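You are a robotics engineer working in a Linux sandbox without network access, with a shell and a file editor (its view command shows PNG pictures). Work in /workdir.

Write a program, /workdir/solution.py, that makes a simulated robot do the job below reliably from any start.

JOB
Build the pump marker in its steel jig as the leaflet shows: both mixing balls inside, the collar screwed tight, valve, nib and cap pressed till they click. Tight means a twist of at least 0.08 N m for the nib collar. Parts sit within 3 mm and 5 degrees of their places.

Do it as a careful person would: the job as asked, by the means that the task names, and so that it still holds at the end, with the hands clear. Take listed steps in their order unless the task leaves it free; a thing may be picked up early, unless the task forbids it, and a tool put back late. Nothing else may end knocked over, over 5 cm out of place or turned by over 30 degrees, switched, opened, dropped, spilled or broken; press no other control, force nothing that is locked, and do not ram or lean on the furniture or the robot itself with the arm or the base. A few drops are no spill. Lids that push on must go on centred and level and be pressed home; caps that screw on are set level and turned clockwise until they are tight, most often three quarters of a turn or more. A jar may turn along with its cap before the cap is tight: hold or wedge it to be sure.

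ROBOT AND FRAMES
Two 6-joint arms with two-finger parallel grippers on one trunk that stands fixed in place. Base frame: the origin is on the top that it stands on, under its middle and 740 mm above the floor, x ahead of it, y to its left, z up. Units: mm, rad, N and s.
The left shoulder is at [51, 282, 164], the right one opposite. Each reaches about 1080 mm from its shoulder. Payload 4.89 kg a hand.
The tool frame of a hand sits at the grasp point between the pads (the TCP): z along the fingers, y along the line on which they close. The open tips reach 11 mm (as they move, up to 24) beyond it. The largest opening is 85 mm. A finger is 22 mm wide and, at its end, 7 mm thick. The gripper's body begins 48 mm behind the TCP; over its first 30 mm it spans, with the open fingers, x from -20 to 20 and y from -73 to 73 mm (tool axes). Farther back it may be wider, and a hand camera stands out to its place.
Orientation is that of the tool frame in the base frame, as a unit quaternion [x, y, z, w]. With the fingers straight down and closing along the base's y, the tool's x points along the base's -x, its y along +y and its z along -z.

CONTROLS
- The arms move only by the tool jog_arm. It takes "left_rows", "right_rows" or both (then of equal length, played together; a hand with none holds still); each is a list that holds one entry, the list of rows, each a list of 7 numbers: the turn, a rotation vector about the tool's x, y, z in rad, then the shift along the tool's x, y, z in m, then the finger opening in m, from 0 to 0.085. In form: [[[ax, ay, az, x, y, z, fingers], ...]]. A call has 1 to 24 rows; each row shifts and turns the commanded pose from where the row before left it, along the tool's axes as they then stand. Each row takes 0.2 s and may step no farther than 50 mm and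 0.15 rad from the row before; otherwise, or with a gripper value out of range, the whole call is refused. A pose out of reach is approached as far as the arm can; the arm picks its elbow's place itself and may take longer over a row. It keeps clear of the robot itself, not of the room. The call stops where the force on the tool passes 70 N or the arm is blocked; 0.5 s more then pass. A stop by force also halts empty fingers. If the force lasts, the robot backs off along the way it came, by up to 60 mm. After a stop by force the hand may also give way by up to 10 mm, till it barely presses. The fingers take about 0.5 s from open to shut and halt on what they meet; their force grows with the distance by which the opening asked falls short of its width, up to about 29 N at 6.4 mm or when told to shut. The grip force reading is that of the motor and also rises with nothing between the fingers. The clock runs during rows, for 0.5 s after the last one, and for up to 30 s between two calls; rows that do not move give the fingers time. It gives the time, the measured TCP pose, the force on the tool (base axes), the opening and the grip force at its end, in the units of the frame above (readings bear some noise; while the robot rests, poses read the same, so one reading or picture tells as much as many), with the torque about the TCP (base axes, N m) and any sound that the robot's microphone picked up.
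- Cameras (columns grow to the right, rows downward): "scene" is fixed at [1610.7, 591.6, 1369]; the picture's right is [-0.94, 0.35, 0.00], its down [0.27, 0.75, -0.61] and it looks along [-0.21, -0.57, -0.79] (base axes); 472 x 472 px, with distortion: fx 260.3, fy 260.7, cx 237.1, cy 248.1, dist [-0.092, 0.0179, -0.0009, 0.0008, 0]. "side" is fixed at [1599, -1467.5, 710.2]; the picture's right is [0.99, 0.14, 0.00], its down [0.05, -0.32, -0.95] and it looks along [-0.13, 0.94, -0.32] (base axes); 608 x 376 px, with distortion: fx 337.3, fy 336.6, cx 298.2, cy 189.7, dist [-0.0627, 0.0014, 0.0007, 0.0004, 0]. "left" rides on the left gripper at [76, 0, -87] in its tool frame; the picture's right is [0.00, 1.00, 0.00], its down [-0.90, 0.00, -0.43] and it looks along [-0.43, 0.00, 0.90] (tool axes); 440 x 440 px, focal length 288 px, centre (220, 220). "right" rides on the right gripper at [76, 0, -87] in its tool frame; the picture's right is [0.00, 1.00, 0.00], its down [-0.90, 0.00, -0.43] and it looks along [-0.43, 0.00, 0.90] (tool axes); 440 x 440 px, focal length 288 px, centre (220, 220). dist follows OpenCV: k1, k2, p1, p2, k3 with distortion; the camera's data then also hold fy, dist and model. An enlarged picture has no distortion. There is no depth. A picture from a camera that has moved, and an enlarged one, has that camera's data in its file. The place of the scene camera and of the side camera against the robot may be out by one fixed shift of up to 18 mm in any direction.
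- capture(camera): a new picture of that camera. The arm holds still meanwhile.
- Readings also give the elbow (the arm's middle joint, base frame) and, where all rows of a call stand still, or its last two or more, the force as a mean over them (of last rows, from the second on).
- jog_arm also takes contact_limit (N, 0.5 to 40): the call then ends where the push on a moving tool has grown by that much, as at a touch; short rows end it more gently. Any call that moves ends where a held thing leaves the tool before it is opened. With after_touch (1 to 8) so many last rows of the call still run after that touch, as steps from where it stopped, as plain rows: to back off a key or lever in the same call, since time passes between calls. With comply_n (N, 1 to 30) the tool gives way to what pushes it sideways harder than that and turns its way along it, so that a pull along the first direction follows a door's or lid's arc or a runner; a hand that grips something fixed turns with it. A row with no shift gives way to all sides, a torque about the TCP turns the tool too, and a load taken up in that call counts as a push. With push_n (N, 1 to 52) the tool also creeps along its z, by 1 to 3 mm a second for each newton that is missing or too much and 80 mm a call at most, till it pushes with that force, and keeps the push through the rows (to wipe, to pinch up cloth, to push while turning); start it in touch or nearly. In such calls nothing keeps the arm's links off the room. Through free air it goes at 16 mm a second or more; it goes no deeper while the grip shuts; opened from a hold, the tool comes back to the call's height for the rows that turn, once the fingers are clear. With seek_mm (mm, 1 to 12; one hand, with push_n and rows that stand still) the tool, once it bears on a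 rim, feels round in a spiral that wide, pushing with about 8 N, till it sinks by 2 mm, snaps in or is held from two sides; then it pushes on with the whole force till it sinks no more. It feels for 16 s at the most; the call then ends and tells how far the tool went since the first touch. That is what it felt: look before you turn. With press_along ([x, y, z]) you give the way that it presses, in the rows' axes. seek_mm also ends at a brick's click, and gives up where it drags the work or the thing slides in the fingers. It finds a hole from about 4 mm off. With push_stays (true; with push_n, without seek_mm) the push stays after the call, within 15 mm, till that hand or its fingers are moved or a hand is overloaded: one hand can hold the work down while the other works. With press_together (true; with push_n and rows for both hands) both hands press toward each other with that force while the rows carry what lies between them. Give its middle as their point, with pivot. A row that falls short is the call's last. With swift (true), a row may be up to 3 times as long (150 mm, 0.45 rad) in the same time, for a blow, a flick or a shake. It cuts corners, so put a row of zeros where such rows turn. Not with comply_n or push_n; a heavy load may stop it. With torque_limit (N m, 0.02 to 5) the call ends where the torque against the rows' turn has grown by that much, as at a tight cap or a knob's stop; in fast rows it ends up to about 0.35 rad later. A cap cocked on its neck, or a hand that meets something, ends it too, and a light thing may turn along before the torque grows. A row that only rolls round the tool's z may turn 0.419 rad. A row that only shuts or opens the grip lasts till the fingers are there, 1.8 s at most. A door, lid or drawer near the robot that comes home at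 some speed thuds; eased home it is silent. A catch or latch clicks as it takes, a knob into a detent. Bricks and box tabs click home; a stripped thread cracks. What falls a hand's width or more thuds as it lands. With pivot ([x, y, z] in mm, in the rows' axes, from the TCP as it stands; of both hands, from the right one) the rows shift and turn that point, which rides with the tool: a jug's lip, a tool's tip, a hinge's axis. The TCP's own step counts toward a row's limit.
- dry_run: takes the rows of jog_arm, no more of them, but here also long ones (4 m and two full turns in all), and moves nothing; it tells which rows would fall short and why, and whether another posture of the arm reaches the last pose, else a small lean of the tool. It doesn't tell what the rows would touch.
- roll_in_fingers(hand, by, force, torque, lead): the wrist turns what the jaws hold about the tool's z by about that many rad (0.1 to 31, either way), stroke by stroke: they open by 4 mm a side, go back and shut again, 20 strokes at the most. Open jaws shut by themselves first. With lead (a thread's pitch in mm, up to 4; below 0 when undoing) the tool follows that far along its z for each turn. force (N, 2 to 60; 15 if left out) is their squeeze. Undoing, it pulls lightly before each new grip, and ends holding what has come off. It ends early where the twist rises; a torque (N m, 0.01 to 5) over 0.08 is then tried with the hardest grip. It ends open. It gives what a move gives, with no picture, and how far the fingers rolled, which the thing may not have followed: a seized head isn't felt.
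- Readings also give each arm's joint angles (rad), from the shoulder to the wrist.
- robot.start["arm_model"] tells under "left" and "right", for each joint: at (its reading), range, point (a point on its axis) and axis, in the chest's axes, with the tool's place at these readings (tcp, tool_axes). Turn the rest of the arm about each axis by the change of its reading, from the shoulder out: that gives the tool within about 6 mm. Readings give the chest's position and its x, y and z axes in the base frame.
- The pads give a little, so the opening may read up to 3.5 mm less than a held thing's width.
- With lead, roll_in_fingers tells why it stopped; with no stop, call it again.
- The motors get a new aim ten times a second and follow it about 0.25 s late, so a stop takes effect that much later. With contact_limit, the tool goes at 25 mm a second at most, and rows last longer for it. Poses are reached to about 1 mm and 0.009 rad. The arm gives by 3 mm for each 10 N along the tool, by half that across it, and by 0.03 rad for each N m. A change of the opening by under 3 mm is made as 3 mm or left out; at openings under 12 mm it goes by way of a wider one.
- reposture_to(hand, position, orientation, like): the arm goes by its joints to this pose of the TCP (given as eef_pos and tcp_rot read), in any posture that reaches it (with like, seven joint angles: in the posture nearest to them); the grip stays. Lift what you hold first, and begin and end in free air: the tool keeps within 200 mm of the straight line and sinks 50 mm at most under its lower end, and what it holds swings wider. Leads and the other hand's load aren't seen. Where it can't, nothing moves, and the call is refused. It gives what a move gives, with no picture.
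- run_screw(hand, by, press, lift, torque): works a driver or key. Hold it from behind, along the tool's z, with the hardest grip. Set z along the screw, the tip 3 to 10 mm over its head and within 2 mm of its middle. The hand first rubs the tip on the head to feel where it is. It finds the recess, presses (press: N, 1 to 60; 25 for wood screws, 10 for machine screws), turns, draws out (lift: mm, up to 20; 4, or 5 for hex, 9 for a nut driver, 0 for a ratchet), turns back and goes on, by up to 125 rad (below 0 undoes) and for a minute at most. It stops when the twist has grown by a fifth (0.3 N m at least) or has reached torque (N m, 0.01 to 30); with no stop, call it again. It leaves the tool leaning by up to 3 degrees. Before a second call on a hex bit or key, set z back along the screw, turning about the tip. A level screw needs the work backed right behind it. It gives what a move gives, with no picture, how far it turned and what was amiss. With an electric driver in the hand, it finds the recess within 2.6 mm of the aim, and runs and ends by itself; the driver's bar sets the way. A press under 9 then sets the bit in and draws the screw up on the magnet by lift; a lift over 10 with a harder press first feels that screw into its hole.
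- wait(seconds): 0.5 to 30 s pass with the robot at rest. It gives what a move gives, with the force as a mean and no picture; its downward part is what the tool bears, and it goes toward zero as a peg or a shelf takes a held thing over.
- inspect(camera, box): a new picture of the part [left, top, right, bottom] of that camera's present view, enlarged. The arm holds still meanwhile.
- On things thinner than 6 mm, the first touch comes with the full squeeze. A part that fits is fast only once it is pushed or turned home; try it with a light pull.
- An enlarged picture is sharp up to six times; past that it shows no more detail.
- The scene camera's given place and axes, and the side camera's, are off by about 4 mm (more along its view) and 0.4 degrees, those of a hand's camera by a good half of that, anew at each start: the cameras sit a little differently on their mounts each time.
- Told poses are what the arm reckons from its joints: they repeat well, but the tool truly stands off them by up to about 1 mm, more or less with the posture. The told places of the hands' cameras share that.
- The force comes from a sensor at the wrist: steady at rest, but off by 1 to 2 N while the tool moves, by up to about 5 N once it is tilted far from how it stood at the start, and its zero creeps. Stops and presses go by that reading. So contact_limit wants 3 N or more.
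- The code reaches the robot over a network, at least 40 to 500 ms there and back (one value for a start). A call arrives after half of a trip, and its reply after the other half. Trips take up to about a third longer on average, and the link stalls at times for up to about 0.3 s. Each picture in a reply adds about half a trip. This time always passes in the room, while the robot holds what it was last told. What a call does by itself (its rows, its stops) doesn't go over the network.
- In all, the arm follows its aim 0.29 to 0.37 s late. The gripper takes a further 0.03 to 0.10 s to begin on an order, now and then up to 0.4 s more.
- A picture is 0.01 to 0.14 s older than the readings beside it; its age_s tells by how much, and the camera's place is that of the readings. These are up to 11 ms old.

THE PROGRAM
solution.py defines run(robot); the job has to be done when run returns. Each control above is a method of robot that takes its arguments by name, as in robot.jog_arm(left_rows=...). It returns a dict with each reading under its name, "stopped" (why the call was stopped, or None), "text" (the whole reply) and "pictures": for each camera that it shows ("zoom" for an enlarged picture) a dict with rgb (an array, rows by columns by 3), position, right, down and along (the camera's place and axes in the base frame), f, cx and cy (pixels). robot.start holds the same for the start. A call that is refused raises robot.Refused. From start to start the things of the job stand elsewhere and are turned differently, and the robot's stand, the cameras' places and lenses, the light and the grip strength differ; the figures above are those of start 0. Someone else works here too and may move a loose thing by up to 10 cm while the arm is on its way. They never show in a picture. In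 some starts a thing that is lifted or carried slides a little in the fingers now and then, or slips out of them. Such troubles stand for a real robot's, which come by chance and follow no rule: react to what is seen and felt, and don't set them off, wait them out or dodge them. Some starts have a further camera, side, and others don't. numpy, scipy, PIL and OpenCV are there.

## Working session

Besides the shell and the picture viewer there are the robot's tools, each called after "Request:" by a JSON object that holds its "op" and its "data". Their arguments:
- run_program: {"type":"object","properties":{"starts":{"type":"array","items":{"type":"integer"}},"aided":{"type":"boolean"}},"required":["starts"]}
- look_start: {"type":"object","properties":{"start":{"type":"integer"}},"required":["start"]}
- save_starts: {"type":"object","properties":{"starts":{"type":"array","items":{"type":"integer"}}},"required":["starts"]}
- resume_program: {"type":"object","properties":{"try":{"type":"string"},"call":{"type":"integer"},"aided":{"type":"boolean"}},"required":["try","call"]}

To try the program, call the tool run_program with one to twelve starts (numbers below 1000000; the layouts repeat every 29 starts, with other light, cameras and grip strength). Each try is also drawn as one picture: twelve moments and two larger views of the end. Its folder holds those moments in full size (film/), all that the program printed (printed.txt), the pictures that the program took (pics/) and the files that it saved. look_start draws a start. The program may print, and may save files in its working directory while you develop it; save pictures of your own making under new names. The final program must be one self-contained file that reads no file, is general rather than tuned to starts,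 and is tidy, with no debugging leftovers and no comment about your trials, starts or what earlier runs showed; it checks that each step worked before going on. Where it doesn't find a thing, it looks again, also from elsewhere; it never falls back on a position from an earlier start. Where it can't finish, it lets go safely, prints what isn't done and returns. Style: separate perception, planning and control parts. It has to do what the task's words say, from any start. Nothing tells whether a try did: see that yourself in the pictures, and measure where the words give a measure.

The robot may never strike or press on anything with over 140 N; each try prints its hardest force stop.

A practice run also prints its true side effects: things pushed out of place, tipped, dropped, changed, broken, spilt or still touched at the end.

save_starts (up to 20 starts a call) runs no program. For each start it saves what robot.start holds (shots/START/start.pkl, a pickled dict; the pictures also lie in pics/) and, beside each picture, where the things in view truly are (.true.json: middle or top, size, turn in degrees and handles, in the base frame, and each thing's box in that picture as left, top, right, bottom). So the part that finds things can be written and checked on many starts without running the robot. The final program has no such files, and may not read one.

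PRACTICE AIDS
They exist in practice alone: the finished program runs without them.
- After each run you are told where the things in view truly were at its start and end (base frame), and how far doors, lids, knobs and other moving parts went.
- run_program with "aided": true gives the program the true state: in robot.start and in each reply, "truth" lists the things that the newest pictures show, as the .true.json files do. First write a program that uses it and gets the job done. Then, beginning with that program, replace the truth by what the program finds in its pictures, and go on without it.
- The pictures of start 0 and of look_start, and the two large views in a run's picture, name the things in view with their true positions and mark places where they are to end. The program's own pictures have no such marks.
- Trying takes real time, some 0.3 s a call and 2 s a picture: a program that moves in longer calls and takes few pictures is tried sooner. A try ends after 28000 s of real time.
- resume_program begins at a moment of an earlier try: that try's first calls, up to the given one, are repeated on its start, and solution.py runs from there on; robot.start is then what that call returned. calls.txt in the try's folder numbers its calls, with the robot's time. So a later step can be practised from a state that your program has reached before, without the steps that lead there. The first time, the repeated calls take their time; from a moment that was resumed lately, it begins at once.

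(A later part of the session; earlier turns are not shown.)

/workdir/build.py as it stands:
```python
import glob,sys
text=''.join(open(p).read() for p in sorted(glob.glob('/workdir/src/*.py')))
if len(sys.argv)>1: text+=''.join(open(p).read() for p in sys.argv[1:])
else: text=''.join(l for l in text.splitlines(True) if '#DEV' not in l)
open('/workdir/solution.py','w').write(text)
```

```bash
cd /workdir && python3 build.py devhooks.py && cat src/50_control.py src/55_camera.py src/57_scout.py
```

```text
# ======================================================================================================
# Control
# ======================================================================================================

class Trouble(Exception):
    """A step that did not work."""


class Missing(Trouble):
    """A thing that a search of the whole bench did not turn up."""


class Hand:
    """Moves one hand and keeps track of where it is and where it is told to be."""

    ROWS_PER_CALL = 24

    def __init__(self, robot, side):
        self.robot, self.side = robot, side
        self.heard, self.offset = "", np.zeros(3)
        self.note(robot.start)
        self.aim, self.opening = self.pose, min(self.width, 85.0)

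    def note(self, reply):
        """Takes in the readings of a reply; tells why the call stopped, if it did."""
        self.pose = frame(Rotation.from_quat(reply[self.side + "_tcp_rot"]).as_matrix(),
                          self.offset + reply[self.side + "_eef_pos"])
        self.force = np.array(reply[self.side + "_contact_force"], float)
        self.torque = np.array(reply[self.side + "_ft_torque"], float)
        self.width = float(reply[self.side + "_grip_width"])
        self.heard += "".join(line for line in reply["text"].splitlines() if line.startswith("heard"))
        self.reply = reply  #DEV
        if reply["stopped"] or "heard" in reply["text"]: LOG("    !", reply["stopped"], [l for l in reply["text"].splitlines() if l.startswith("heard")], self.pose[:3, 3], self.force, self.width)  #DEV
        return reply["stopped"]

    def align(self, pose):
        """Takes in the tool's pose as a picture tells it; the readings, which lie a little off, are drawn to that."""
        change = 0.5 * (pose - self.pose)[:3, 3]
        self.offset, self.aim, self.pose = self.offset + change, shift(*change) @ self.aim, pose

    def jog(self, steps, **options):
        """Plays steps, each a pose in the axes that the step before left; tells why it stopped, if it did."""
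        rows = [[float(v) for v in (*turn_vector(step), *step[:3, 3] / 1000, self.opening / 1000)] for step in steps]
        stopped = self.note(self.robot.jog_arm(**{self.side + "_rows": [rows]}, **options))
        for step in steps:
            self.aim = self.aim @ frame(turn(turn_vector(step)), step[:3, 3])
        if stopped:
            self.aim = self.pose
        return stopped

    def follow(self, poses, step=40.0, **options):
        """Goes through the poses in straight lines, `step` mm to a row at most; tells why it stopped, if it did."""
        steps, at = [], self.aim
        for pose in poses:
            distance, angle = apart(at, pose)
            count = math.ceil(max(distance / step, angle / 0.14) - 1e-4)
            stations = [between(at, pose, k / max(count, 1)) for k in range(count + 1)]
            steps += [inverse(a) @ b for a, b in zip(stations[:-1], stations[1:])]
            at = stations[-1]
        for first in range(0, len(steps), self.ROWS_PER_CALL):
            stopped = self.jog(steps[first:first + self.ROWS_PER_CALL], **options)
            if stopped:
                return stopped
            distance, angle = apart(self.aim, self.pose)
            if distance > 2 or angle > 0.015: LOG("    lag", distance, angle, self.force)  #DEV
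            self.aim = self.pose if distance > 2.5 or angle > 0.03 else between(self.aim, self.pose, 0.25)
            if distance > 10 or angle > 0.1:
                return "it fell short of its goal"
        return None

    def grip(self, opening):
        self.opening = float(np.clip(opening, 0, 85))
        self.jog([np.eye(4)] * 3)
        return self.width


class Arm(Hand):
    """The working hand. It goes round the known things and keeps track of its load, whose pose is in the tool's frame."""

    TOUCH = "the force on the tool changed"
    CLEAR = 220.0

    def __init__(self, robot, world):
        super().__init__(robot, "left")
        self.world = world
        self.load, self.load_width = None, 0.0

    def carried(self):
        return Thing(self.load.shape, self.pose @ self.load.pose)

    def check_load(self):
        if self.load is not None and self.width < max(0.4 * self.load_width, self.opening + 1):
            name, self.load = self.load.shape.name, None
            raise Trouble(f"the {name} slipped out of the fingers")

    def move(self, poses, step=40.0, feel=None):
        """Goes through the poses. With `feel` (N) it ends at a touch, and tells whether there was one."""
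        stopped = self.follow(poses, step, **({"contact_limit": feel} if feel else {}))
        if stopped and self.TOUCH not in stopped:
            self.grip(self.opening)
            self.check_load()
            raise Trouble(f"the arm stopped: {stopped}")
        self.check_load()
        return bool(stopped)

    def load_points(self):
        return None if self.load is None else carry(self.load.pose, self.load.shape.coarse_skin)

    def room(self, pose):
        return self.world.room(pose, max(self.width, 0), load=self.load_points())

    def route_to(self, goal):
        return plan_route(self.world, self.aim, goal, max(self.width, 0), self.load_points())

    def go(self, goal):
        route = self.route_to(goal)
        if route is None:
            DUMP("route", self.world, self.aim, goal, self.width)  #DEV
            raise Trouble("there is no free way for the arm")
        self.move(route, step=40.0 if self.load is None else 15.0)

    def push(self, depth):
        """Aims so much lower while in touch; the arm gives, so the force grows."""
        self.jog([inverse(self.aim) @ raised(self.aim, -depth)])

    def relax(self):
        self.jog([inverse(self.aim) @ self.pose])

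    def grasp(self, part, grasp):
        """Shuts the fingers on a part, lightly on a ball; they open again if they don't end at its width."""
        self.grip(grasp.width - 2.5 if part.shape is BALL else 0)
        if not max(grasp.width - max(4.0, 0.22 * grasp.width), self.opening + 1) < self.width < grasp.width + 2:
            LOG("   width", self.width, grasp.width)  #DEV
            self.grip(grasp.opening)
            raise Trouble(f"the fingers missed the {part.shape.name}")
        held = inverse(self.pose) @ part.pose
        self.load, self.load_width = Thing(part.shape, centred(held) if abs(held[1, 2]) < 0.5 else held), grasp.width
        self.world.forget(part)

    def let_go(self, opening):
        """Opens the fingers and backs out; gives the part as it was left."""
        self.check_load()
        part, self.load = self.carried(), None
        self.grip(opening)
        self.move([self.aim @ shift(z=-50)], step=15)
        return part

    def withdraw(self):
        """Backs off along the fingers and then rises over all low things, as far as there is room."""
        def retreat(pose):
            if self.aim[2, 3] < self.CLEAR and pose[2, 3] > self.aim[2, 3] - 5 and self.world.room(pose, self.width) > 0:
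                self.follow([pose], 20, contact_limit=10)

        retreat(self.aim @ shift(z=-60))
        retreat(raised(self.aim, self.CLEAR - self.aim[2, 3]))

    def roll(self, angle, lead, torque):
        """Turns what stands between the fingers, stroke by stroke; tells how far, and whether it met resistance."""
        reply = self.robot.roll_in_fingers(hand=self.side, by=angle, force=15, torque=torque, lead=lead)
        stopped = self.note(reply)
        self.aim, self.opening = self.pose, self.width
        return float(reply["fingers rolled"]), bool(stopped)

    def twist(self, torque):
        """Turns what the fingers hold clockwise in small steps; tells whether the twist reached this torque."""
        start, zero = self.aim, self.torque[2]
        reached = False
        while not reached and apart(start, self.aim)[1] < 0.45:
            self.jog([spin(0.015)] + [np.eye(4)] * 2)
            reached = self.torque[2] - zero >= torque
            LOG("    twist", apart(start, self.aim)[1], self.torque[2] - zero)  #DEV
        return reached


class Camera:
    """Takes pictures with the camera on one of the hands, of which the first is the working one."""

    def __init__(self, hand, hands, lens):
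        self.hand, self.hands = hand, hands
        self.correction = np.eye(4)
        self.f, self.size = float(lens["f"]), lens["rgb"].shape[0]

    def view(self, box=None):
        robot, side = self.hand.robot, self.hand.side
        if box is None:
            picture = robot.capture(camera=side)["pictures"][side]
        else:
            picture = robot.inspect(camera=side, box=[int(edge) for edge in box])["pictures"]["zoom"]
        self.hand.align(View(picture).told @ inverse(CAMERA_MOUNT))
        joints = joints_for(self.hands[0].pose) if self.hand is not self.hands[0] else None
        return View(picture, self.correction, [(hand.pose, hand.width) for hand in self.hands],
                    None if joints is None else balls_along(posture(joints)[1]))

    def view_of(self, point, radius):
        """An enlarged picture of what lies within `radius` of the point."""
        local = carry(inverse(self.hand.pose @ CAMERA_MOUNT @ self.correction), point)
        half = int(np.clip(self.f * radius * np.linalg.norm(local) / local[2] ** 2, self.size / 12 + 1, self.size / 2))
        corner = np.clip(np.round(self.size / 2 + self.f * local[:2] / local[2] - half), 0, self.size - 2 * half)
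        return self.view([*corner, *(corner + 2 * half)])


class Scout:
    """Goes and looks, to keep the world up to date. The right hand stands by and watches the stack from the side."""

    SEEN = 0.33

    def __init__(self, robot, arm, world):
        self.arm, self.world = arm, world
        self.watcher = Hand(robot, "right")
        self.camera, self.side_camera = (Camera(hand, [arm, self.watcher], robot.start["pictures"][hand.side])
                                         for hand in (arm, self.watcher))
        self.tone, self.views, self.wanted = None, [], []

    def begin(self, parts):
        """Finds the jig and the parts, and sets both cameras right by the jig."""
        self.wanted = list(parts)
        self.post_watcher(PARKED)
        for _ in self.surveys():
            if self.world.stack and self.calibrate():
                break
        else:
            raise Missing("the jig is not to be seen")
        for view in self.views:
            view.pose = view.told @ self.camera.correction
        self.take_in()
        self.post_watcher(watching(self.world.stack[0].position + 110 * UP))

    def post_watcher(self, pose):
        if self.watcher.follow([pose]):
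            raise Trouble("the right hand did not get to its place")
        self.world.forget(self.world.one(OTHER_HAND))
        self.world.things.append(Thing(OTHER_HAND, self.watcher.pose))

    def visit(self, pose):
        """Goes to a pose if there is a way; tells whether there was."""
        route = self.arm.route_to(pose) if self.arm.room(pose) > 10 else None
        if route is not None:
            self.arm.move(route)
        return route is not None

    def surveys(self):
        """Looks over the bench from more and more places, and yields what shows after each round."""
        self.views = []
        if self.arm.load is None:
            self.arm.grip(85)
        for stations in SURVEY_ROUNDS:
            self.views += [self.camera.view(box) for pose, boxes in stations if self.visit(pose) for box in boxes]
            if self.views:
                self.tone = self.tone or bench_tone(self.views)
                yield self.take_in()

    def take_in(self):
        """Renews the world from the pictures of the survey."""
        survey, world = Survey(self.views, self.tone), self.world
        for jig in survey.likeliest(JIG, 1):
            if not world.stack:
                world.stack = [Thing(JIG, level_pose(jig))]
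            elif apart(jig.pose, world.stack[0].pose)[0] > 5 or abs(wrap(bearing((inverse(jig.pose) @ world.stack[0].pose)[:, 0]), math.pi / 3)) > 0.08:
                world.move_stack(level_pose(jig))
        survey.accept(world.stack)
        elsewhere = [thing.shape for thing in world.stack + [self.arm.load] if thing is not None]
        survey.find_parts(list((collections.Counter(self.wanted) - collections.Counter(elsewhere)).elements()))
        world.things = survey.things + [world.one(OTHER_HAND)]
        LOG(" survey", len(self.views), [(t.shape.name, t.position.round().tolist(), round(t.score, 2)) for t in survey.things if t.shape is not RING])  #DEV
        return survey

    def calibrate(self):
        jig = self.world.stack[0]
        views = [self.camera.view_of(jig.position, 65) for yaw in (-math.pi / 2, 0, math.pi / 2) for slant in (0.0, 0.5)
                 if self.visit(viewpoint(jig.position, 240, yaw, slant))]
        if len(views) < 3:
            return False
        correction, fitted = calibrate(views, jig)
        LOG(" calib", len(views), correction[:3, 3], turn_vector(correction) * 1000, fitted.position, fitted.score)  #DEV
        if fitted.score < self.SEEN:
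            return False
        self.camera.correction, jig.pose = correction, fitted.pose
        return True

    def views_of(self, thing, slants):
        if self.arm.load is None and self.arm.opening < 85:
            self.arm.grip(85)
        return [self.camera.view_of(thing.position, thing.shape.reach + 16)
                for pose in close_views(self.world, thing, slants) if self.visit(pose)]

    def look_closely(self, part):
        """Measures how a roughly known part lies; tells whether it is really there."""
        views = []
        for slants in ((0.65, 0.0, -0.65), (-0.95, 0.95)):
            views += self.views_of(part, slants)
            fitted, margin = closer_fit(part, views, self.world.solids(but=part))
            LOG(" close", part.shape.name, len(views), part.position, "->", fitted.position, fitted.axis, fitted.score, margin)  #DEV
            KEEP("close_" + part.shape.name, views, [fitted])  #DEV
            if fitted.score < self.SEEN:
                return False
            if margin > 0.05:
                break
        part.pose, part.score = grounded(fitted, self.world.one(BOARD)), fitted.score
        return True

    def locate(self, shape):
        """A loose part of this shape, seen closely just now."""
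        for part in self.world.loose(shape)[:1]:
            if self.look_closely(part):
                return part
            self.world.forget(part)
        mirages = []
        for survey in self.surveys():
            for part in survey.candidates[shape]:
                self.world.forget(part)
                if all(apart(part.pose, mirage.pose)[0] > 5 for mirage in mirages):
                    self.world.things.append(part)
                    if self.look_closely(part):
                        return part
                    self.world.forget(part)
                    mirages.append(part)
        raise Missing(f"the {shape.name} is not to be seen")

    def look_round(self, part):
        """Measures the parts that lie close to this one."""
        skin = carry(part.pose, part.shape.coarse_skin)
        for other in self.world.solids(but=part):
            if other.shape in self.wanted and other not in self.world.stack and other.distance(skin).min() < 18:
                self.look_closely(other)

    def track(self, part):
        """Corrects a part's place by a picture from where the hand is; gives how far it had shifted."""
        view = self.camera.view_of(part.position, part.shape.reach + 10)
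        fitted = fit_level_shift(part, view, self.world.solids(but=part))
        LOG("   track", fitted.position - part.position, fitted.score, part.score)  #DEV
        KEEP("track_" + part.shape.name, [view], [fitted])  #DEV
        if fitted.score < 0.5 * part.score:
            raise Trouble(f"the {part.shape.name} is no longer where it was")
        distance, part.pose = apart(part.pose, fitted.pose)[0], fitted.pose
        return distance

    def sees_stack(self):
        """Registers the side camera to the stack; tells whether that still stands where it is known."""
        top = self.world.stack_top()
        view = self.side_camera.view_of(self.world.stack[0].position * [1, 1, 0] + UP * top * 0.4, 62 + 0.2 * top)
        correction, jig = register(view, self.world.stack)
        LOG("  watch", correction[:3, 3], math.degrees(apart(jig.pose, self.world.stack[0].pose)[1]), jig.score)  #DEV
        if jig.score >= self.SEEN:
            self.side_camera.correction = self.side_camera.correction @ correction
            self.world.move_stack(jig.pose)
        return jig.score >= self.SEEN

    def find_stack(self):
        """Measures the stack's place anew from close by; searches the bench if it isn't there."""
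        self.arm.withdraw()
        for _ in itertools.chain([None], self.surveys()):
            jig = fit_stack(self.views_of(self.world.stack[0], (0.5, 0.0, -0.5)), self.world.stack)
            LOG("  refit", jig.position - self.world.stack[0].position, jig.score)  #DEV
            if jig.score >= self.SEEN:
                self.world.move_stack(jig.pose)
                self.post_watcher(watching(jig.position + 110 * UP))
                self.side_camera.correction = np.eye(4)
                if self.sees_stack():
                    return
        raise Missing("the jig is not to be seen")

    def watch_stack(self):
        if not self.sees_stack():
            self.find_stack()

    def measure(self, part, pivot, play, other_poses):
        """Fits a part on or over the stack to both cameras; also corrects the stack's place.

        It may have moved about `pivot` by `play`, or be near one of other_poses(part, pivot, stack, views).
        """
        top = self.world.stack_top()
        low, high = min(top - 25, part.foot[2]), max(part.top[2], top)
        middle = self.world.stack[0].position * [1, 1, 0] + UP * (low + high) / 2
        near, far = (camera.view_of(middle, (high - low) / 2 + 8) for camera in (self.camera, self.side_camera))
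        stack = self.world.stack
        best = fit_on_stack(part, pivot, play, stack, near, far)
        for pose in other_poses(part, pivot, stack, [near, far]):
            if max(np.divide(apart(pose, best.part.pose), (1.5, 0.04))) > 1:
                other = fit_on_stack(Thing(part.shape, pose), pivot, play, stack, near, far)
                best = other if other.evidence > 1.15 * max(best.evidence, 0) + 2 else best
        KEEP("measure_" + part.shape.name, [near, far], [best.part] + stack, best.offset)  #DEV
        if best.stack_evidence < -10:
            raise Trouble("the stack is no longer where it was")
        self.world.move_stack(shift(*best.offset[:2]) @ self.world.stack[0].pose)
        self.side_camera.correction = inverse(far.told) @ shift(*best.offset[:2]) @ far.pose
        return best

    def measure_load(self):
        """Measures how the part now sits in the fingers, over the stack."""
        part = self.arm.carried()
        if part.shape is NIB:
            part.shape = NIB.squeezed(self.arm.load.pose[1, :3], self.arm.width + 0.2)
        part = self.measure(part, self.arm.pose @ shift(z=16), [2.5, 0.3, 2.5, 0.01, 0.05, 0.01], slid_poses).part
        if part.score < 0.3:
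            raise Trouble(f"the {part.shape.name} is not to be seen in the fingers")
        self.arm.load.pose = centred(inverse(self.arm.pose) @ part.pose)

    def measure_top(self, part):
        """How a part, not counted to the stack yet, sits on top of it; None if it isn't there."""
        seen = self.measure(part, part.pose, [1.5, 1.5, 2.0, 0.03, 0.03, 0.03], perched_poses)
        return seen.part if seen.part.score >= self.SEEN and seen.evidence > 20 else None

    def balls_inside(self):
        barrel = self.world.stack[1]
        self.arm.grip(85)
        for yaw in (-0.7, 0.0, -1.4, 0.7):
            if self.visit(viewpoint(barrel.top, 170, yaw, 0.0)):
                view = self.camera.view_of(barrel.top, 20)
                KEEP("bore", [view], [barrel])  #DEV
                return count_balls(view, barrel)
        raise Trouble("there is no room to look into the barrel")
```

```bash
cd /workdir && cat src/60_job.py; cat devhooks.py
```

```text
# ======================================================================================================
# The job
# ======================================================================================================

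@dataclass(frozen=True)
class Step:
    """One part of the marker. Heights are those of its foot over the bench."""
    shape: Shape
    words: str
    entered: float      # under this it is guided by the part below
    rest: float         # here it comes to rest by itself
    home: float         # here it sits in the finished marker
    early: float        # it may be let go this far over its rest
    fixing: str = ""


STEPS = [Step(BARREL, "barrel in the jig", 20.0, 6.0, 6.0, 8.0),
         Step(BALL, "first ball in the barrel", 108.0, 101.0, 10.0, 6.0),
         Step(BALL, "second ball in the barrel", 108.0, 101.0, 20.0, 6.0),
         Step(VALVE, "valve pressed in", 104.4, 100.5, 92.8, 1.5, "press"),
         Step(COLLAR, "collar screwed tight", 101.5, 97.6, 91.5, 3.0, "screw"),
         Step(NIB, "nib pressed in", 130.0, 122.0, 120.8, 3.0, "press"),
         Step(CAP, "cap pressed on", 125.0, 111.5, 110.5, 8.0, "press")]

ATTEMPTS = 9
WORKING_OPENING = 45.0
HARDEST_PRESS = 55.0
THREAD_PITCH = 3.0
TIGHT_TWIST = 0.16


class Builder:
    """Puts the marker together, step by step."""

    def __init__(self, robot):
        self.robot, self.world = robot, World()
        self.arm = Arm(robot, self.world)
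        self.scout = Scout(robot, self.arm, self.world)
        self.brought = None         # the step whose part was last known to be at the stack
        self.balls_let_in = 0

    def seat(self, step, foot):
        """The pose of the step's part on the stack's axis, with its foot at this height."""
        return self.world.stack[0].pose @ shift(z=foot + (step.shape.length - JIG.length) / 2)

    def goal(self, step):
        return Goal(self.seat(step, step.rest), step.early)

    def height(self, point):
        return point[2] - self.world.stack[0].foot[2]

    def off_axis(self, point):
        return float(np.linalg.norm((point - self.world.stack[0].position)[:2]))

    def take(self, part, grasp):
        """Closes in on a part, looking on the way whether it is still there, and lifts it."""
        start, *stations, last = [inverse(part.pose) @ pose for pose in grasp.way_in()]
        LOG("  take", part.shape.name, grasp.pose[:3, 3], grasp.pose[:3, 2], grasp.pose[:3, 0], grasp.width, grasp.opening, grasp.cramped)  #DEV
        try:
            self.arm.grip(grasp.opening)
            self.arm.go(part.pose @ start)
            self.scout.track(part)
            for station in stations + [last, last]:
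                if self.arm.move([part.pose @ station], step=5, feel=5):
                    if apart(self.arm.pose, part.pose @ last)[0] > 3:
                        raise Trouble(f"the hand met something on its way to the {part.shape.name}")
                    self.arm.move([self.arm.aim @ shift(z=-1.5)])
                    self.scout.track(part)
                    break
                if self.scout.track(part) < 1.5 and station is last:
                    break
            self.arm.grasp(part, grasp)
        except Trouble:
            self.world.failed_grasps.append(grasp.pose)
            self.arm.withdraw()
            self.world.forget(part)
            raise
        self.arm.move([replace(grasp, pose=self.arm.aim).way_out()], step=15)

    def lay_down(self, rest=None):
        """Puts the held part down, at the given Goal if the hand can."""
        load, width = self.arm.load, self.arm.load_width
        release = rest and plan_release(self.world, load.shape, load.pose, width, [rest])
        release = release or plan_set_down(self.world, load, width)
        LOG("  lay", release.pose[:3, 3], release.pose[:3, 2])  #DEV
        self.arm.go(raised(release.pose, 30))
        self.arm.move([raised(release.pose, -2)], step=2, feel=4)
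        self.world.things.append(self.arm.let_go(release.opening))
        self.brought = None

    def secure(self, step):
        """Lays the step's part down in a safe place if it teeters."""
        part = self.scout.locate(step.shape)
        self.scout.look_round(part)
        plan = teeters(part, self.world.one(BOARD)) and plan_regrasp(self.world, part, [self.goal(step)])
        if plan:
            self.take(part, plan[0])
            self.lay_down(plan[1])

    def fetch(self, step):
        """Gets the step's part into the hand so that it can be put on the stack; lays it down anew if need be."""
        if self.arm.load is not None:
            return
        self.brought = None
        for _ in range(4):
            part = self.scout.locate(step.shape)
            self.scout.look_round(part)
            plan = plan_fetch(self.world, part, self.goal(step))
            if plan is None:
                self.world.forget(part)
                break
            grasp, rest = plan
            self.take(part, grasp)
            if rest is None:
                return
            self.lay_down(rest)
        raise Trouble(f"the {step.shape.name} lies where the fingers can't take it")

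    def hover(self, step, gap, arrived=True):
        """How to leave the held part on the stack, and the pose from which to do it, `gap` over the stack."""
        load, width = self.arm.load, self.arm.load_width

        def extra_cost(pose):
            return 4 * apart(self.arm.aim, pose)[1] if arrived else blindness(self.world, pose, load, width)

        release = plan_release(self.world, load.shape, load.pose, width, [self.goal(step)], extra_cost=extra_cost)
        if release is None:
            raise Trouble(f"the {load.shape.name} sits badly in the fingers")
        foot = Thing(load.shape, release.pose @ load.pose).foot[2]
        return release, raised(release.pose, self.world.stack_top() + gap - foot)

    def line_up(self, step):
        """Brings the held part right over the stack, first from high enough for a part that has slid down."""
        self.arm.go(self.hover(step, 40, arrived=False)[1])
        close = False
        for _ in range(6):
            self.scout.measure_load()
            part = self.arm.carried()
            LOG("   line", (part.foot - self.world.stack[0].position)[:2], part.foot[2], np.degrees(part.axis[:2]), TRUTH(self, part))  #DEV
            if close and self.off_axis(part.foot) < 0.9 and (step.shape is BALL or angle_between(part.axis, UP) < 0.025):
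                return
            if part.foot[2] < self.world.stack_top() + 2:
                self.arm.move([raised(self.arm.aim, self.world.stack_top() + 6 - part.foot[2])], step=10)
            close = not self.arm.move([self.hover(step, 6)[1]], step=10, feel=6)
            if not close:
                self.arm.move([raised(self.arm.aim, 25)], step=10)
        if not close:
            raise Trouble(f"the {step.shape.name} keeps meeting something over the stack")

    def feel_for_socket(self):
        """Turns the six-sided barrel to and fro while it is pushed on the socket's rim, till it sinks in."""
        arm, jig = self.arm, self.world.stack[0].pose
        for angle in [0.04] * 5 + [-0.04] * 10:
            if arm.pose[2, 3] - arm.aim[2, 3] < 1.5:
                return
            arm.jog([inverse(arm.aim) @ jig @ spin(angle) @ inverse(jig) @ arm.aim])
            LOG("   feel", angle, arm.pose[2, 3], arm.aim[2, 3], arm.force)  #DEV

    def insert(self, step):
        """Lowers the held part till it rests; gives the opening that lets it go, or None if it met a rim."""
        release, over = self.hover(step, 3)
        self.arm.move([over], step=2, feel=4)
        touched = self.arm.move([raised(release.pose, 0 if step.shape is BALL else -2)], step=1.5, feel=4)
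        LOG("   down", touched, self.arm.carried().foot - self.world.stack[0].position * [1, 1, 0], self.arm.force, TRUTH(self, self.arm.carried()))  #DEV
        if touched and (step.shape is VALVE or self.height(self.arm.carried().foot) > step.entered):
            self.arm.push(3)
            if step.shape.six_sided:
                self.feel_for_socket()
            self.arm.relax()
            LOG("   pushed", self.arm.carried().foot[2], self.arm.force)  #DEV
            if self.height(self.arm.carried().foot) > step.entered:
                self.arm.move([raised(self.arm.aim, release.pose[2, 3] - 2 - self.arm.aim[2, 3])], step=1.5, feel=4)
                LOG("   down again", self.arm.carried().foot[2], self.arm.force)  #DEV
        if self.height(self.arm.carried().foot) <= step.entered:
            return release.opening
        self.arm.move([raised(over, 10)], step=5)
        return None

    def place(self, step):
        """Leaves the held part on the stack; gives it as it was left."""
        self.brought = step
        for _ in range(3):
            self.scout.watch_stack()
            self.line_up(step)
            opening = self.insert(step)
            if opening is not None:
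                self.arm.heard = ""
                return self.arm.let_go(opening)
        raise Trouble(f"the {step.shape.name} does not go into its place")

    def stand_over(self, height, opening):
        """Brings the fingers, straight down and this far open, to a height over the stack."""
        pose = upright_pose(self.world, self.world.stack[0].position * [1, 1, 0] + UP * height, opening)
        if pose is None:
            raise Trouble("there is no room for the hand over the jig")
        self.arm.go(pose)
        self.arm.grip(opening)

    def inspect_top(self, step, foot, highest):
        """Tells whether the step's part sits straight on the stack, its foot at most so high; only then it counts to it."""
        for known in [thing for thing in self.world.things if thing.shape is step.shape]:
            self.world.forget(known)
        expected = Thing(step.shape, self.seat(step, foot))
        self.world.things.append(expected)
        self.stand_over(expected.top[2] + 38, WORKING_OPENING)
        self.world.forget(expected)
        part = self.scout.measure_top(expected)
        if part is None or self.height(part.foot) < step.home - 3:
            return False
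        LOG("  top", step.shape.name, part.foot - self.world.stack[0].position * [1, 1, 0], np.degrees(part.axis[:2]), part.score, TRUTH(self, part))  #DEV
        self.world.things.append(part)
        if self.off_axis(part.foot) < 1.8 and angle_between(part.axis, UP) < 0.12 and self.height(part.foot) <= highest:
            self.world.stack.append(part)
        return part in self.world.stack

    def press(self, step):
        """Presses the stack's top part with the shut fingertips till it clicks."""
        arm, part = self.arm, self.world.stack[-1]
        arm.grip(0)
        above, zero = arm.aim, arm.force[2]
        onto = frame(above[:3, :3], part.top + UP * tip_depth(0))
        arm.move([raised(onto, 5)], step=5, feel=4)
        if not arm.move([raised(onto, step.home - self.height(part.foot) - 5)], step=1.5, feel=4):
            arm.move([above])
            raise Trouble(f"the fingertips did not meet the {step.shape.name}")
        while "snap" not in arm.heard and arm.force[2] - zero < HARDEST_PRESS and apart(arm.aim, onto)[0] < 45:
            arm.push(1.5)
            LOG("    press", arm.pose[2, 3] - tip_depth(0), arm.force[2] - zero)  #DEV
        arm.push(1.5)
        foot = self.height(arm.pose[:3, 3]) - tip_depth(0) - step.shape.length
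        LOG("  pressed", foot, step.home, arm.heard, arm.force[2] - zero)  #DEV
        arm.move([above], step=10)
        if foot > step.home + (2.5 if "snap" in arm.heard else 0.7):
            raise Trouble(f"the {step.shape.name} did not click home")

    @contextlib.contextmanager
    def fingers_round(self, part):
        """Has the open fingers round the neck of a part on the stack, and lifts them off again afterwards."""
        low, _, radius = part.shape.holds[-1]
        round_it = frame(self.arm.aim[:3, :3], part.foot + UP * (low + 5 + tip_depth(2 * radius)))
        if self.arm.move([raised(round_it, 28), round_it], step=5, feel=5):
            raise Trouble(f"the fingers did not get round the {part.shape.name}")
        yield
        self.arm.grip(WORKING_OPENING)
        self.arm.move([raised(self.arm.aim, 45)], step=10)

    def screw(self, step):
        """Screws the stack's top part on and tries the twist. If it binds before it is down, it is undone again."""
        arm, turned, tight = self.arm, 0.0, False
        with self.fingers_round(self.world.stack[-1]):
            while not tight and turned < 25:
                rolled, resisted = arm.roll(6.0, THREAD_PITCH, 0.12)
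                turned += max(rolled, 1.0)
                LOG("   rolled", rolled, resisted, arm.pose[:3, 3], arm.force, arm.torque)  #DEV
                if resisted:
                    opening = arm.opening
                    arm.grip(0)
                    tight = arm.twist(TIGHT_TWIST)
                    arm.relax()
                    arm.grip(opening)
        down = self.inspect_top(step, step.home, step.home + 2.5)
        if tight and not down and self.world.one(step.shape) is not None:
            with self.fingers_round(self.world.one(step.shape)):
                arm.roll(-turned - 2, -THREAD_PITCH, 2 * TIGHT_TWIST)
        if not (tight and down):
            raise Trouble(f"the {step.shape.name} is not screwed tight")

    def drop_ball(self, step):
        """Lets a ball into the barrel. It must be heard to land or be seen inside, or else lie nowhere on the bench."""
        needed = sum(earlier.shape is BALL for earlier in STEPS[:STEPS.index(step) + 1])
        if self.brought is step and self.arm.load is None and self.scout.balls_inside() >= needed:
            return
        try:
            self.fetch(step)
        except Missing:
            if max(self.balls_let_in, self.scout.balls_inside()) >= needed:
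                return
            raise
        self.place(step)
        self.balls_let_in += 1
        LOG("  ball", self.arm.heard, self.scout.balls_inside())  #DEV
        if "thud" not in self.arm.heard and self.scout.balls_inside() < needed:
            raise Trouble("the ball is not to be seen in the barrel")

    def mount(self, step):
        """Sets a part on the stack, unless it already sits there, and fixes it."""
        if not (self.brought is step and self.arm.load is None and self.inspect_top(step, step.rest, step.entered)):
            self.fetch(step)
            foot = self.height(self.place(step).foot)
            if not self.inspect_top(step, min(foot, step.rest + 1), step.entered):
                raise Trouble(f"the {step.shape.name} does not sit straight on the stack")
        if step.fixing:
            getattr(self, step.fixing)(step)
        self.world.stack[-1].pose = self.seat(step, step.home)

    def free_hand(self):
        """Puts down what the hand holds and gets clear of the things."""
        if self.arm.load is not None:
            with contextlib.suppress(Trouble):
                self.lay_down()
        self.arm.withdraw()

    def persist(self, action, *arguments):
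        """Tries an action again and again till it works; a vain search of the whole bench counts threefold."""
        attempts, at_stack = 0, False
        while True:
            try:
                if at_stack:
                    self.scout.find_stack()
                return action(*arguments)
            except Trouble as trouble:
                LOG("TROUBLE", str(trouble), TRUTH(self))  #DEV
                at_stack = self.brought is not None
                self.free_hand()
                attempts += 3 if isinstance(trouble, Missing) else 1
                if attempts >= ATTEMPTS:
                    raise

    def build(self, steps):
        """Does the steps in their order, and takes each one that is done off the list."""
        self.persist(self.scout.begin, [step.shape for step in steps])
        for step in steps:
            if any(teeters(part, self.world.one(BOARD)) for part in self.world.loose(step.shape)):
                self.persist(self.secure, step)
        while steps:
            LOG("STEP", steps[0].words, self.arm.reply["time"], NOW())  #DEV
            self.persist(self.drop_ball if steps[0].shape is BALL else self.mount, steps[0])
            if steps[0].shape is BALL:
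                self.scout.wanted.remove(BALL)
            steps.pop(0)


def run(robot):
    builder, steps = Builder(robot), list(STEPS)
    try:
        builder.build(steps)
    except (Trouble, robot.Refused) as trouble:
        print(f"Stopped, because {trouble}. Not done: {', '.join(step.words for step in steps)}.")
    else:
        print("The marker is built.")
    builder.free_hand()
    LOG("END", builder.arm.reply["time"], NOW())  #DEV


import pickle, time, os
_T0=time.time()
def NOW(): return round(time.time()-_T0)
def LOG(*a):
    with open('log.txt','a') as f: print(*[np.round(x,2).tolist() if isinstance(x,(np.ndarray,float,np.floating)) else x for x in a],file=f)
def draw(view,shape,pose,hidden=(),im=None,col=(255,255,0)):
    im=view.rgb.copy() if im is None else im
    _,px,_=Sight(view,shape,hidden).outline(inverse(view.pose)@pose,max(0.8,4*(inverse(view.pose)@pose)[2,3]/view.f))
    for u in px: cv2.circle(im,(int(u[0]*16),int(u[1]*16)),10,col,-1,cv2.LINE_AA,4)
    return im
_N=[0]
def KEEP(name,views,things,off=None):
    ims=[]
    for i,v in enumerate(views):
        im=v.rgb.copy(); P=[t.pose for t in things]
        if off is not None: P=[P[0]]+[shift(*off)@p for p in P[1:]] if i==0 else [shift(*-off)@P[0]]+P[1:]
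        T=[Thing(t.shape,p) for t,p in zip(things,P)]
        for k,t in enumerate(T): im=draw(v,t.shape,t.pose,[o for o in T if o is not t],im,(0,255,255) if k else (255,255,0))
        ims.append(im)
    _N[0]+=1
    if ims:
        cv2.imwrite('k%03d_%s.jpg'%(_N[0],name),np.hstack(ims)[...,::-1])
        pickle.dump(([(cv2.imencode('.png',v.rgb)[1],v.told,v.pose,v.f,v.centre,(v.hands,v.limbs)) for v in views],[(t.shape.name,t.pose) for t in things]),open('k%03d.pkl'%_N[0],'wb'))
    LOG('      k%03d'%_N[0])
def TRUTH(b,part=None):
    T=b.arm.reply.get('truth')
    if not T: return ''
    if part is None: return [(t['name'].split()[-1],t['centre'],t['tilt']) for t in T]
    return [(t['centre'],t['tilt'],'est',part.position.round(1).tolist()) for t in T if t['name'].split()[-1]==part.shape.name]
def DUMP(name,world,*data):
    _N[0]+=1
    pickle.dump(([(t.shape.name,t.pose,t.score,t in world.stack) for t in world.things],data),open('w%03d_%s.pkl'%(_N[0],name),'wb'))
    LOG('      w%03d'%_N[0])
```

Request:
{"op": "run_program", "data": {"starts": [150,153,173,160], "aided": true}}

```text
start 150: the program ran to its end; ended at 774 s after 399 calls; force stops 0; side effects: none; picture: runs/060_start150/film.png
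truly, at the start (base frame, mm): steel marker jig middle [522.0, -71.0, 15.0], turned -168.0 degrees; marker barrel middle [395.0, -12.0, 14.0], turned 164.0 degrees; mixing ball middle [473.0, 167.0, 14.0], turned -17.0 degrees; mixing ball middle [527.0, 152.0, 14.0], turned 75.0 degrees; pump valve middle [403.0, 122.0, 11.0], turned -80.0 degrees; nib collar middle [547.0, 200.0, 23.0], turned -114.0 degrees; felt nib middle [412.0, 249.0, 8.0], turned -30.0 degrees; pump marker cap middle [461.0, 241.0, 22.0], turned 95.0 degrees; marker parts board middle [490.0, 135.0, 8.0], turned 90.0 degrees; pump marker leaflet middle [261.0, -40.0, 133.0], turned 89.0 degrees
truly, at the end (base frame, mm): steel marker jig middle [522.0, -71.0, 15.0], turned -169.0 degrees; marker barrel middle [522.0, -71.0, 56.0], turned -111.0 degrees; pump valve middle [522.0, -71.0, 104.0], turned -168.0 degrees; nib collar middle [522.0, -71.0, 114.0], turned -146.0 degrees; felt nib middle [580.0, 291.0, 8.0], turned -90.0 degrees; pump marker cap middle [465.0, 241.0, 22.0], turned 53.0 degrees; marker parts board middle [490.0, 135.0, 8.0], turned 90.0 degrees; pump marker leaflet middle [261.0, -40.0, 133.0], turned 89.0 degrees
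Stopped, because the nib is not to be seen. Not done: nib pressed in, cap pressed on.

start 153: the program ran to its end; ended at 781 s after 342 calls; force stops 0; side effects: none; picture: runs/060_start153/film.png
truly, at the start (base frame, mm): steel marker jig middle [489.0, -88.0, 15.0], turned 68.0 degrees; marker barrel middle [332.0, 323.0, 14.0], turned 7.0 degrees; mixing ball middle [461.0, 103.0, 14.0], turned -107.0 degrees; mixing ball middle [437.0, 185.0, 14.0], turned 64.0 degrees; pump valve middle [533.0, 393.0, 11.0], turned -36.0 degrees; nib collar middle [392.0, 50.0, 23.0], turned 28.0 degrees; felt nib middle [352.0, 176.0, 11.0], turned 163.0 degrees; pump marker cap middle [410.0, 115.0, 24.0], turned 127.0 degrees; marker parts board middle [440.0, 135.0, 8.0], turned 90.0 degrees; pump marker leaflet middle [206.0, -43.0, 133.0], turned 86.0 degrees
truly, at the end (base frame, mm): steel marker jig middle [489.0, -88.0, 15.0], turned 68.0 degrees; marker barrel middle [489.0, -88.0, 56.0], turned -114.0 degrees; mixing ball middle [489.0, -83.0, 16.0], turned 172.0 degrees; mixing ball middle [490.0, -93.0, 22.0], turned -3.0 degrees; pump valve middle [489.0, -88.0, 104.0], turned -75.0 degrees; nib collar middle [489.0, -88.0, 114.0], turned 65.0 degrees; felt nib middle [489.0, -88.0, 137.0], turned 34.0 degrees; pump marker cap middle [489.0, -88.0, 135.0], turned 34.0 degrees; pump marker leaflet middle [206.0, -43.0, 133.0], turned 86.0 degrees; marker parts board middle [440.0, 135.0, 8.0], turned 90.0 degrees
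truly, parts that move: first print browser page turns from -55 (shut) to 55 (open) degrees: -44 at the start, -44 to -44 on the way, -44 at the end
The marker is built.

start 173: the program ran to its end; ended at 858 s after 379 calls; force stops 0; side effects: none; picture: runs/060_start173/film.png
truly, at the start (base frame, mm): steel marker jig middle [384.0, -82.0, 15.0], turned -155.0 degrees; marker barrel middle [323.0, 77.0, 34.0], turned -73.0 degrees; mixing ball middle [506.0, 285.0, 14.0], turned -19.0 degrees; pump valve middle [455.0, 103.0, 19.0], turned 58.0 degrees; nib collar middle [401.0, 201.0, 23.0], turned -137.0 degrees; felt nib middle [455.0, 142.0, 16.0], turned -125.0 degrees; pump marker cap middle [400.0, 250.0, 32.0], turned 90.0 degrees; marker parts board middle [440.0, 185.0, 8.0], turned 90.0 degrees; pump marker leaflet middle [198.0, -2.0, 133.0], turned 89.0 degrees
truly, at the end (base frame, mm): steel marker jig middle [384.0, -82.0, 15.0], turned -155.0 degrees; marker barrel middle [384.0, -82.0, 56.0], turned 24.0 degrees; pump valve middle [384.0, -82.0, 104.0], turned 7.0 degrees; nib collar middle [384.0, -82.0, 114.0], turned 82.0 degrees; felt nib middle [384.0, -82.0, 137.0], turned 51.0 degrees; pump marker cap middle [384.0, -82.0, 135.0], turned 11.0 degrees; pump marker leaflet middle [198.0, -2.0, 133.0], turned 89.0 degrees; marker parts board middle [440.0, 185.0, 8.0], turned 90.0 degrees
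The marker is built.

start 160: the program ran to its end; ended at 1129 s after 544 calls; force stops 0; side effects: mk cap on the floor; picture: runs/060_start160/film.png
truly, at the start (base frame, mm): steel marker jig middle [477.0, -107.0, 15.0], turned 65.0 degrees; marker barrel middle [481.0, 240.0, 58.0], turned -102.0 degrees; pump valve middle [544.0, 102.0, 11.0], turned -100.0 degrees; nib collar middle [398.0, 53.0, 23.0], turned -76.0 degrees; felt nib middle [477.0, 295.0, 8.0], turned 52.0 degrees; pump marker cap middle [468.0, 66.0, 23.0], turned 98.0 degrees; marker parts board middle [436.0, 147.0, 8.0], turned 100.0 degrees; pump marker leaflet middle [189.0, -85.0, 133.0], turned 93.0 degrees
truly, at the end (base frame, mm): steel marker jig middle [477.0, -107.0, 15.0], turned 65.0 degrees; marker barrel middle [477.0, -107.0, 56.0], turned -178.0 degrees; nib collar middle [477.0, -107.0, 114.0], turned 2.0 degrees; felt nib middle [477.0, -107.0, 137.0], turned 46.0 degrees; pump marker cap middle [227.0, 581.0, -724.0], turned 78.0 degrees; pump marker leaflet middle [189.0, -85.0, 133.0], turned 93.0 degrees
Stopped, because the cap is not to be seen. Not done: cap pressed on.
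```

```bash
cd /workdir && cat lg.sh; echo; grep -n -A200 "STEP nib" runs/060_start150/log.txt | cut -c1-330 | grep -v "^[0-9]*-      k" | head -70
```

```text
grep -v "^      k\|    press\|    twist\|      D " $1/log.txt | sed 's/stopped in row \([0-9]*\) (left hand): the force on the tool changed by as much as was asked; the commanded pose now lies on the row.s line, as far along as the tool got/touch/' | cut -c1-${2:-200}

220:STEP nib pressed in 671.4 780
221- close nib 3 [412.99, 250.04, 9.91] -> [413.46, 249.67, 7.89] [0.87, -0.5, -0.0] 0.86 0.27
223-  take nib [406.53, 253.62, 26.87] [-0.0, 0.0, -1.0] [-0.87, 0.5, 0.0] 16 34 False
224-   track [0.1, 0.12, 0.0] 0.84 0.86
226-   track [-0.15, -0.22, 0.0] 0.8 0.86
228-   track [-0.09, 0.0, 0.0] 0.68 0.86
230-  lay [572.22, 301.17, 26.42] [-0.0, -0.0, -1.0]
231-    ! stopped in row 16 (left hand): the force on the tool changed by as much as was asked; the commanded pose now lies on the row's line, as far along as the tool got [] [572.22, 301.26, 26.65] [0.0, 0.0, 0.8] 13.3
232- close nib 3 [580.67, 301.29, 8.19] -> [578.92, 300.99, 2.91] [-0.85, -0.01, 0.52] 0.18 0.03
234- survey 9 [('board', [491.0, 136.0, 0.0], 0.91), ('leaflet', [358.0, -41.0, 0.0], 0.93), ('jig', [523.0, -70.0, 15.0], 0.0), ('barrel', [523.0, -70.0, 56.0], 0.55), ('valve', [523.0, -70.0, 104.0], 0.58), ('collar', [523.0, -70.0, 114.0], 0.56), ('cap', [466.0, 242.0, 22.0], 0.65), ('nib', [579.0, 292.0, 8.0], 0.64)]
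235- close nib 1 [579.23, 291.71, 8.02] -> [580.98, 291.37, 8.2] [1.0, 0.01, 0.02] 0.88 0.36
237-  take nib [605.46, 291.55, 23.68] [-0.86, -0.01, -0.52] [-0.52, -0.0, 0.86] 16 34 False
238-      w057
239-TROUBLE there is no free way for the arm [('jig', [522.0, -71.0, 15.0], 0), ('barrel', [522.0, -71.0, 56.0], 0), ('ball', [526.0, -68.0, 16.0], 40), ('valve', [522.0, -71.0, 104.0], 0), ('collar', [522.0, -71.0, 114.0], 0), ('nib', [580.0, 291.0, 8.0], 90), ('cap', [465.0, 241.0, 22.0], 108), ('board', [490.0, 135.0, 8.0], 0
240-TROUBLE the nib is not to be seen [('jig', [522.0, -71.0, 15.0], 0), ('barrel', [522.0, -71.0, 56.0], 0), ('ball', [526.0, -68.0, 16.0], 40), ('valve', [522.0, -71.0, 104.0], 0), ('collar', [522.0, -71.0, 114.0], 0), ('nib', [580.0, 291.0, 8.0], 90), ('cap', [465.0, 241.0, 22.0], 108), ('board', [490.0, 135.0, 8.0], 0), ('le
241-TROUBLE the nib is not to be seen [('jig', [522.0, -71.0, 15.0], 0), ('barrel', [522.0, -71.0, 56.0], 0), ('ball', [526.0, -68.0, 16.0], 40), ('valve', [522.0, -71.0, 104.0], 0), ('collar', [522.0, -71.0, 114.0], 0), ('nib', [580.0, 291.0, 8.0], 90), ('cap', [465.0, 241.0, 22.0], 108), ('board', [490.0, 135.0, 8.0], 0), ('le
242-TROUBLE the nib is not to be seen [('jig', [522.0, -71.0, 15.0], 0), ('barrel', [522.0, -71.0, 56.0], 0), ('ball', [526.0, -68.0, 16.0], 40), ('valve', [522.0, -71.0, 104.0], 0), ('collar', [522.0, -71.0, 114.0], 0), ('nib', [580.0, 291.0, 8.0], 90), ('cap', [465.0, 241.0, 22.0], 108), ('board', [490.0, 135.0, 8.0], 0), ('le
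243-END 774.0 889
```

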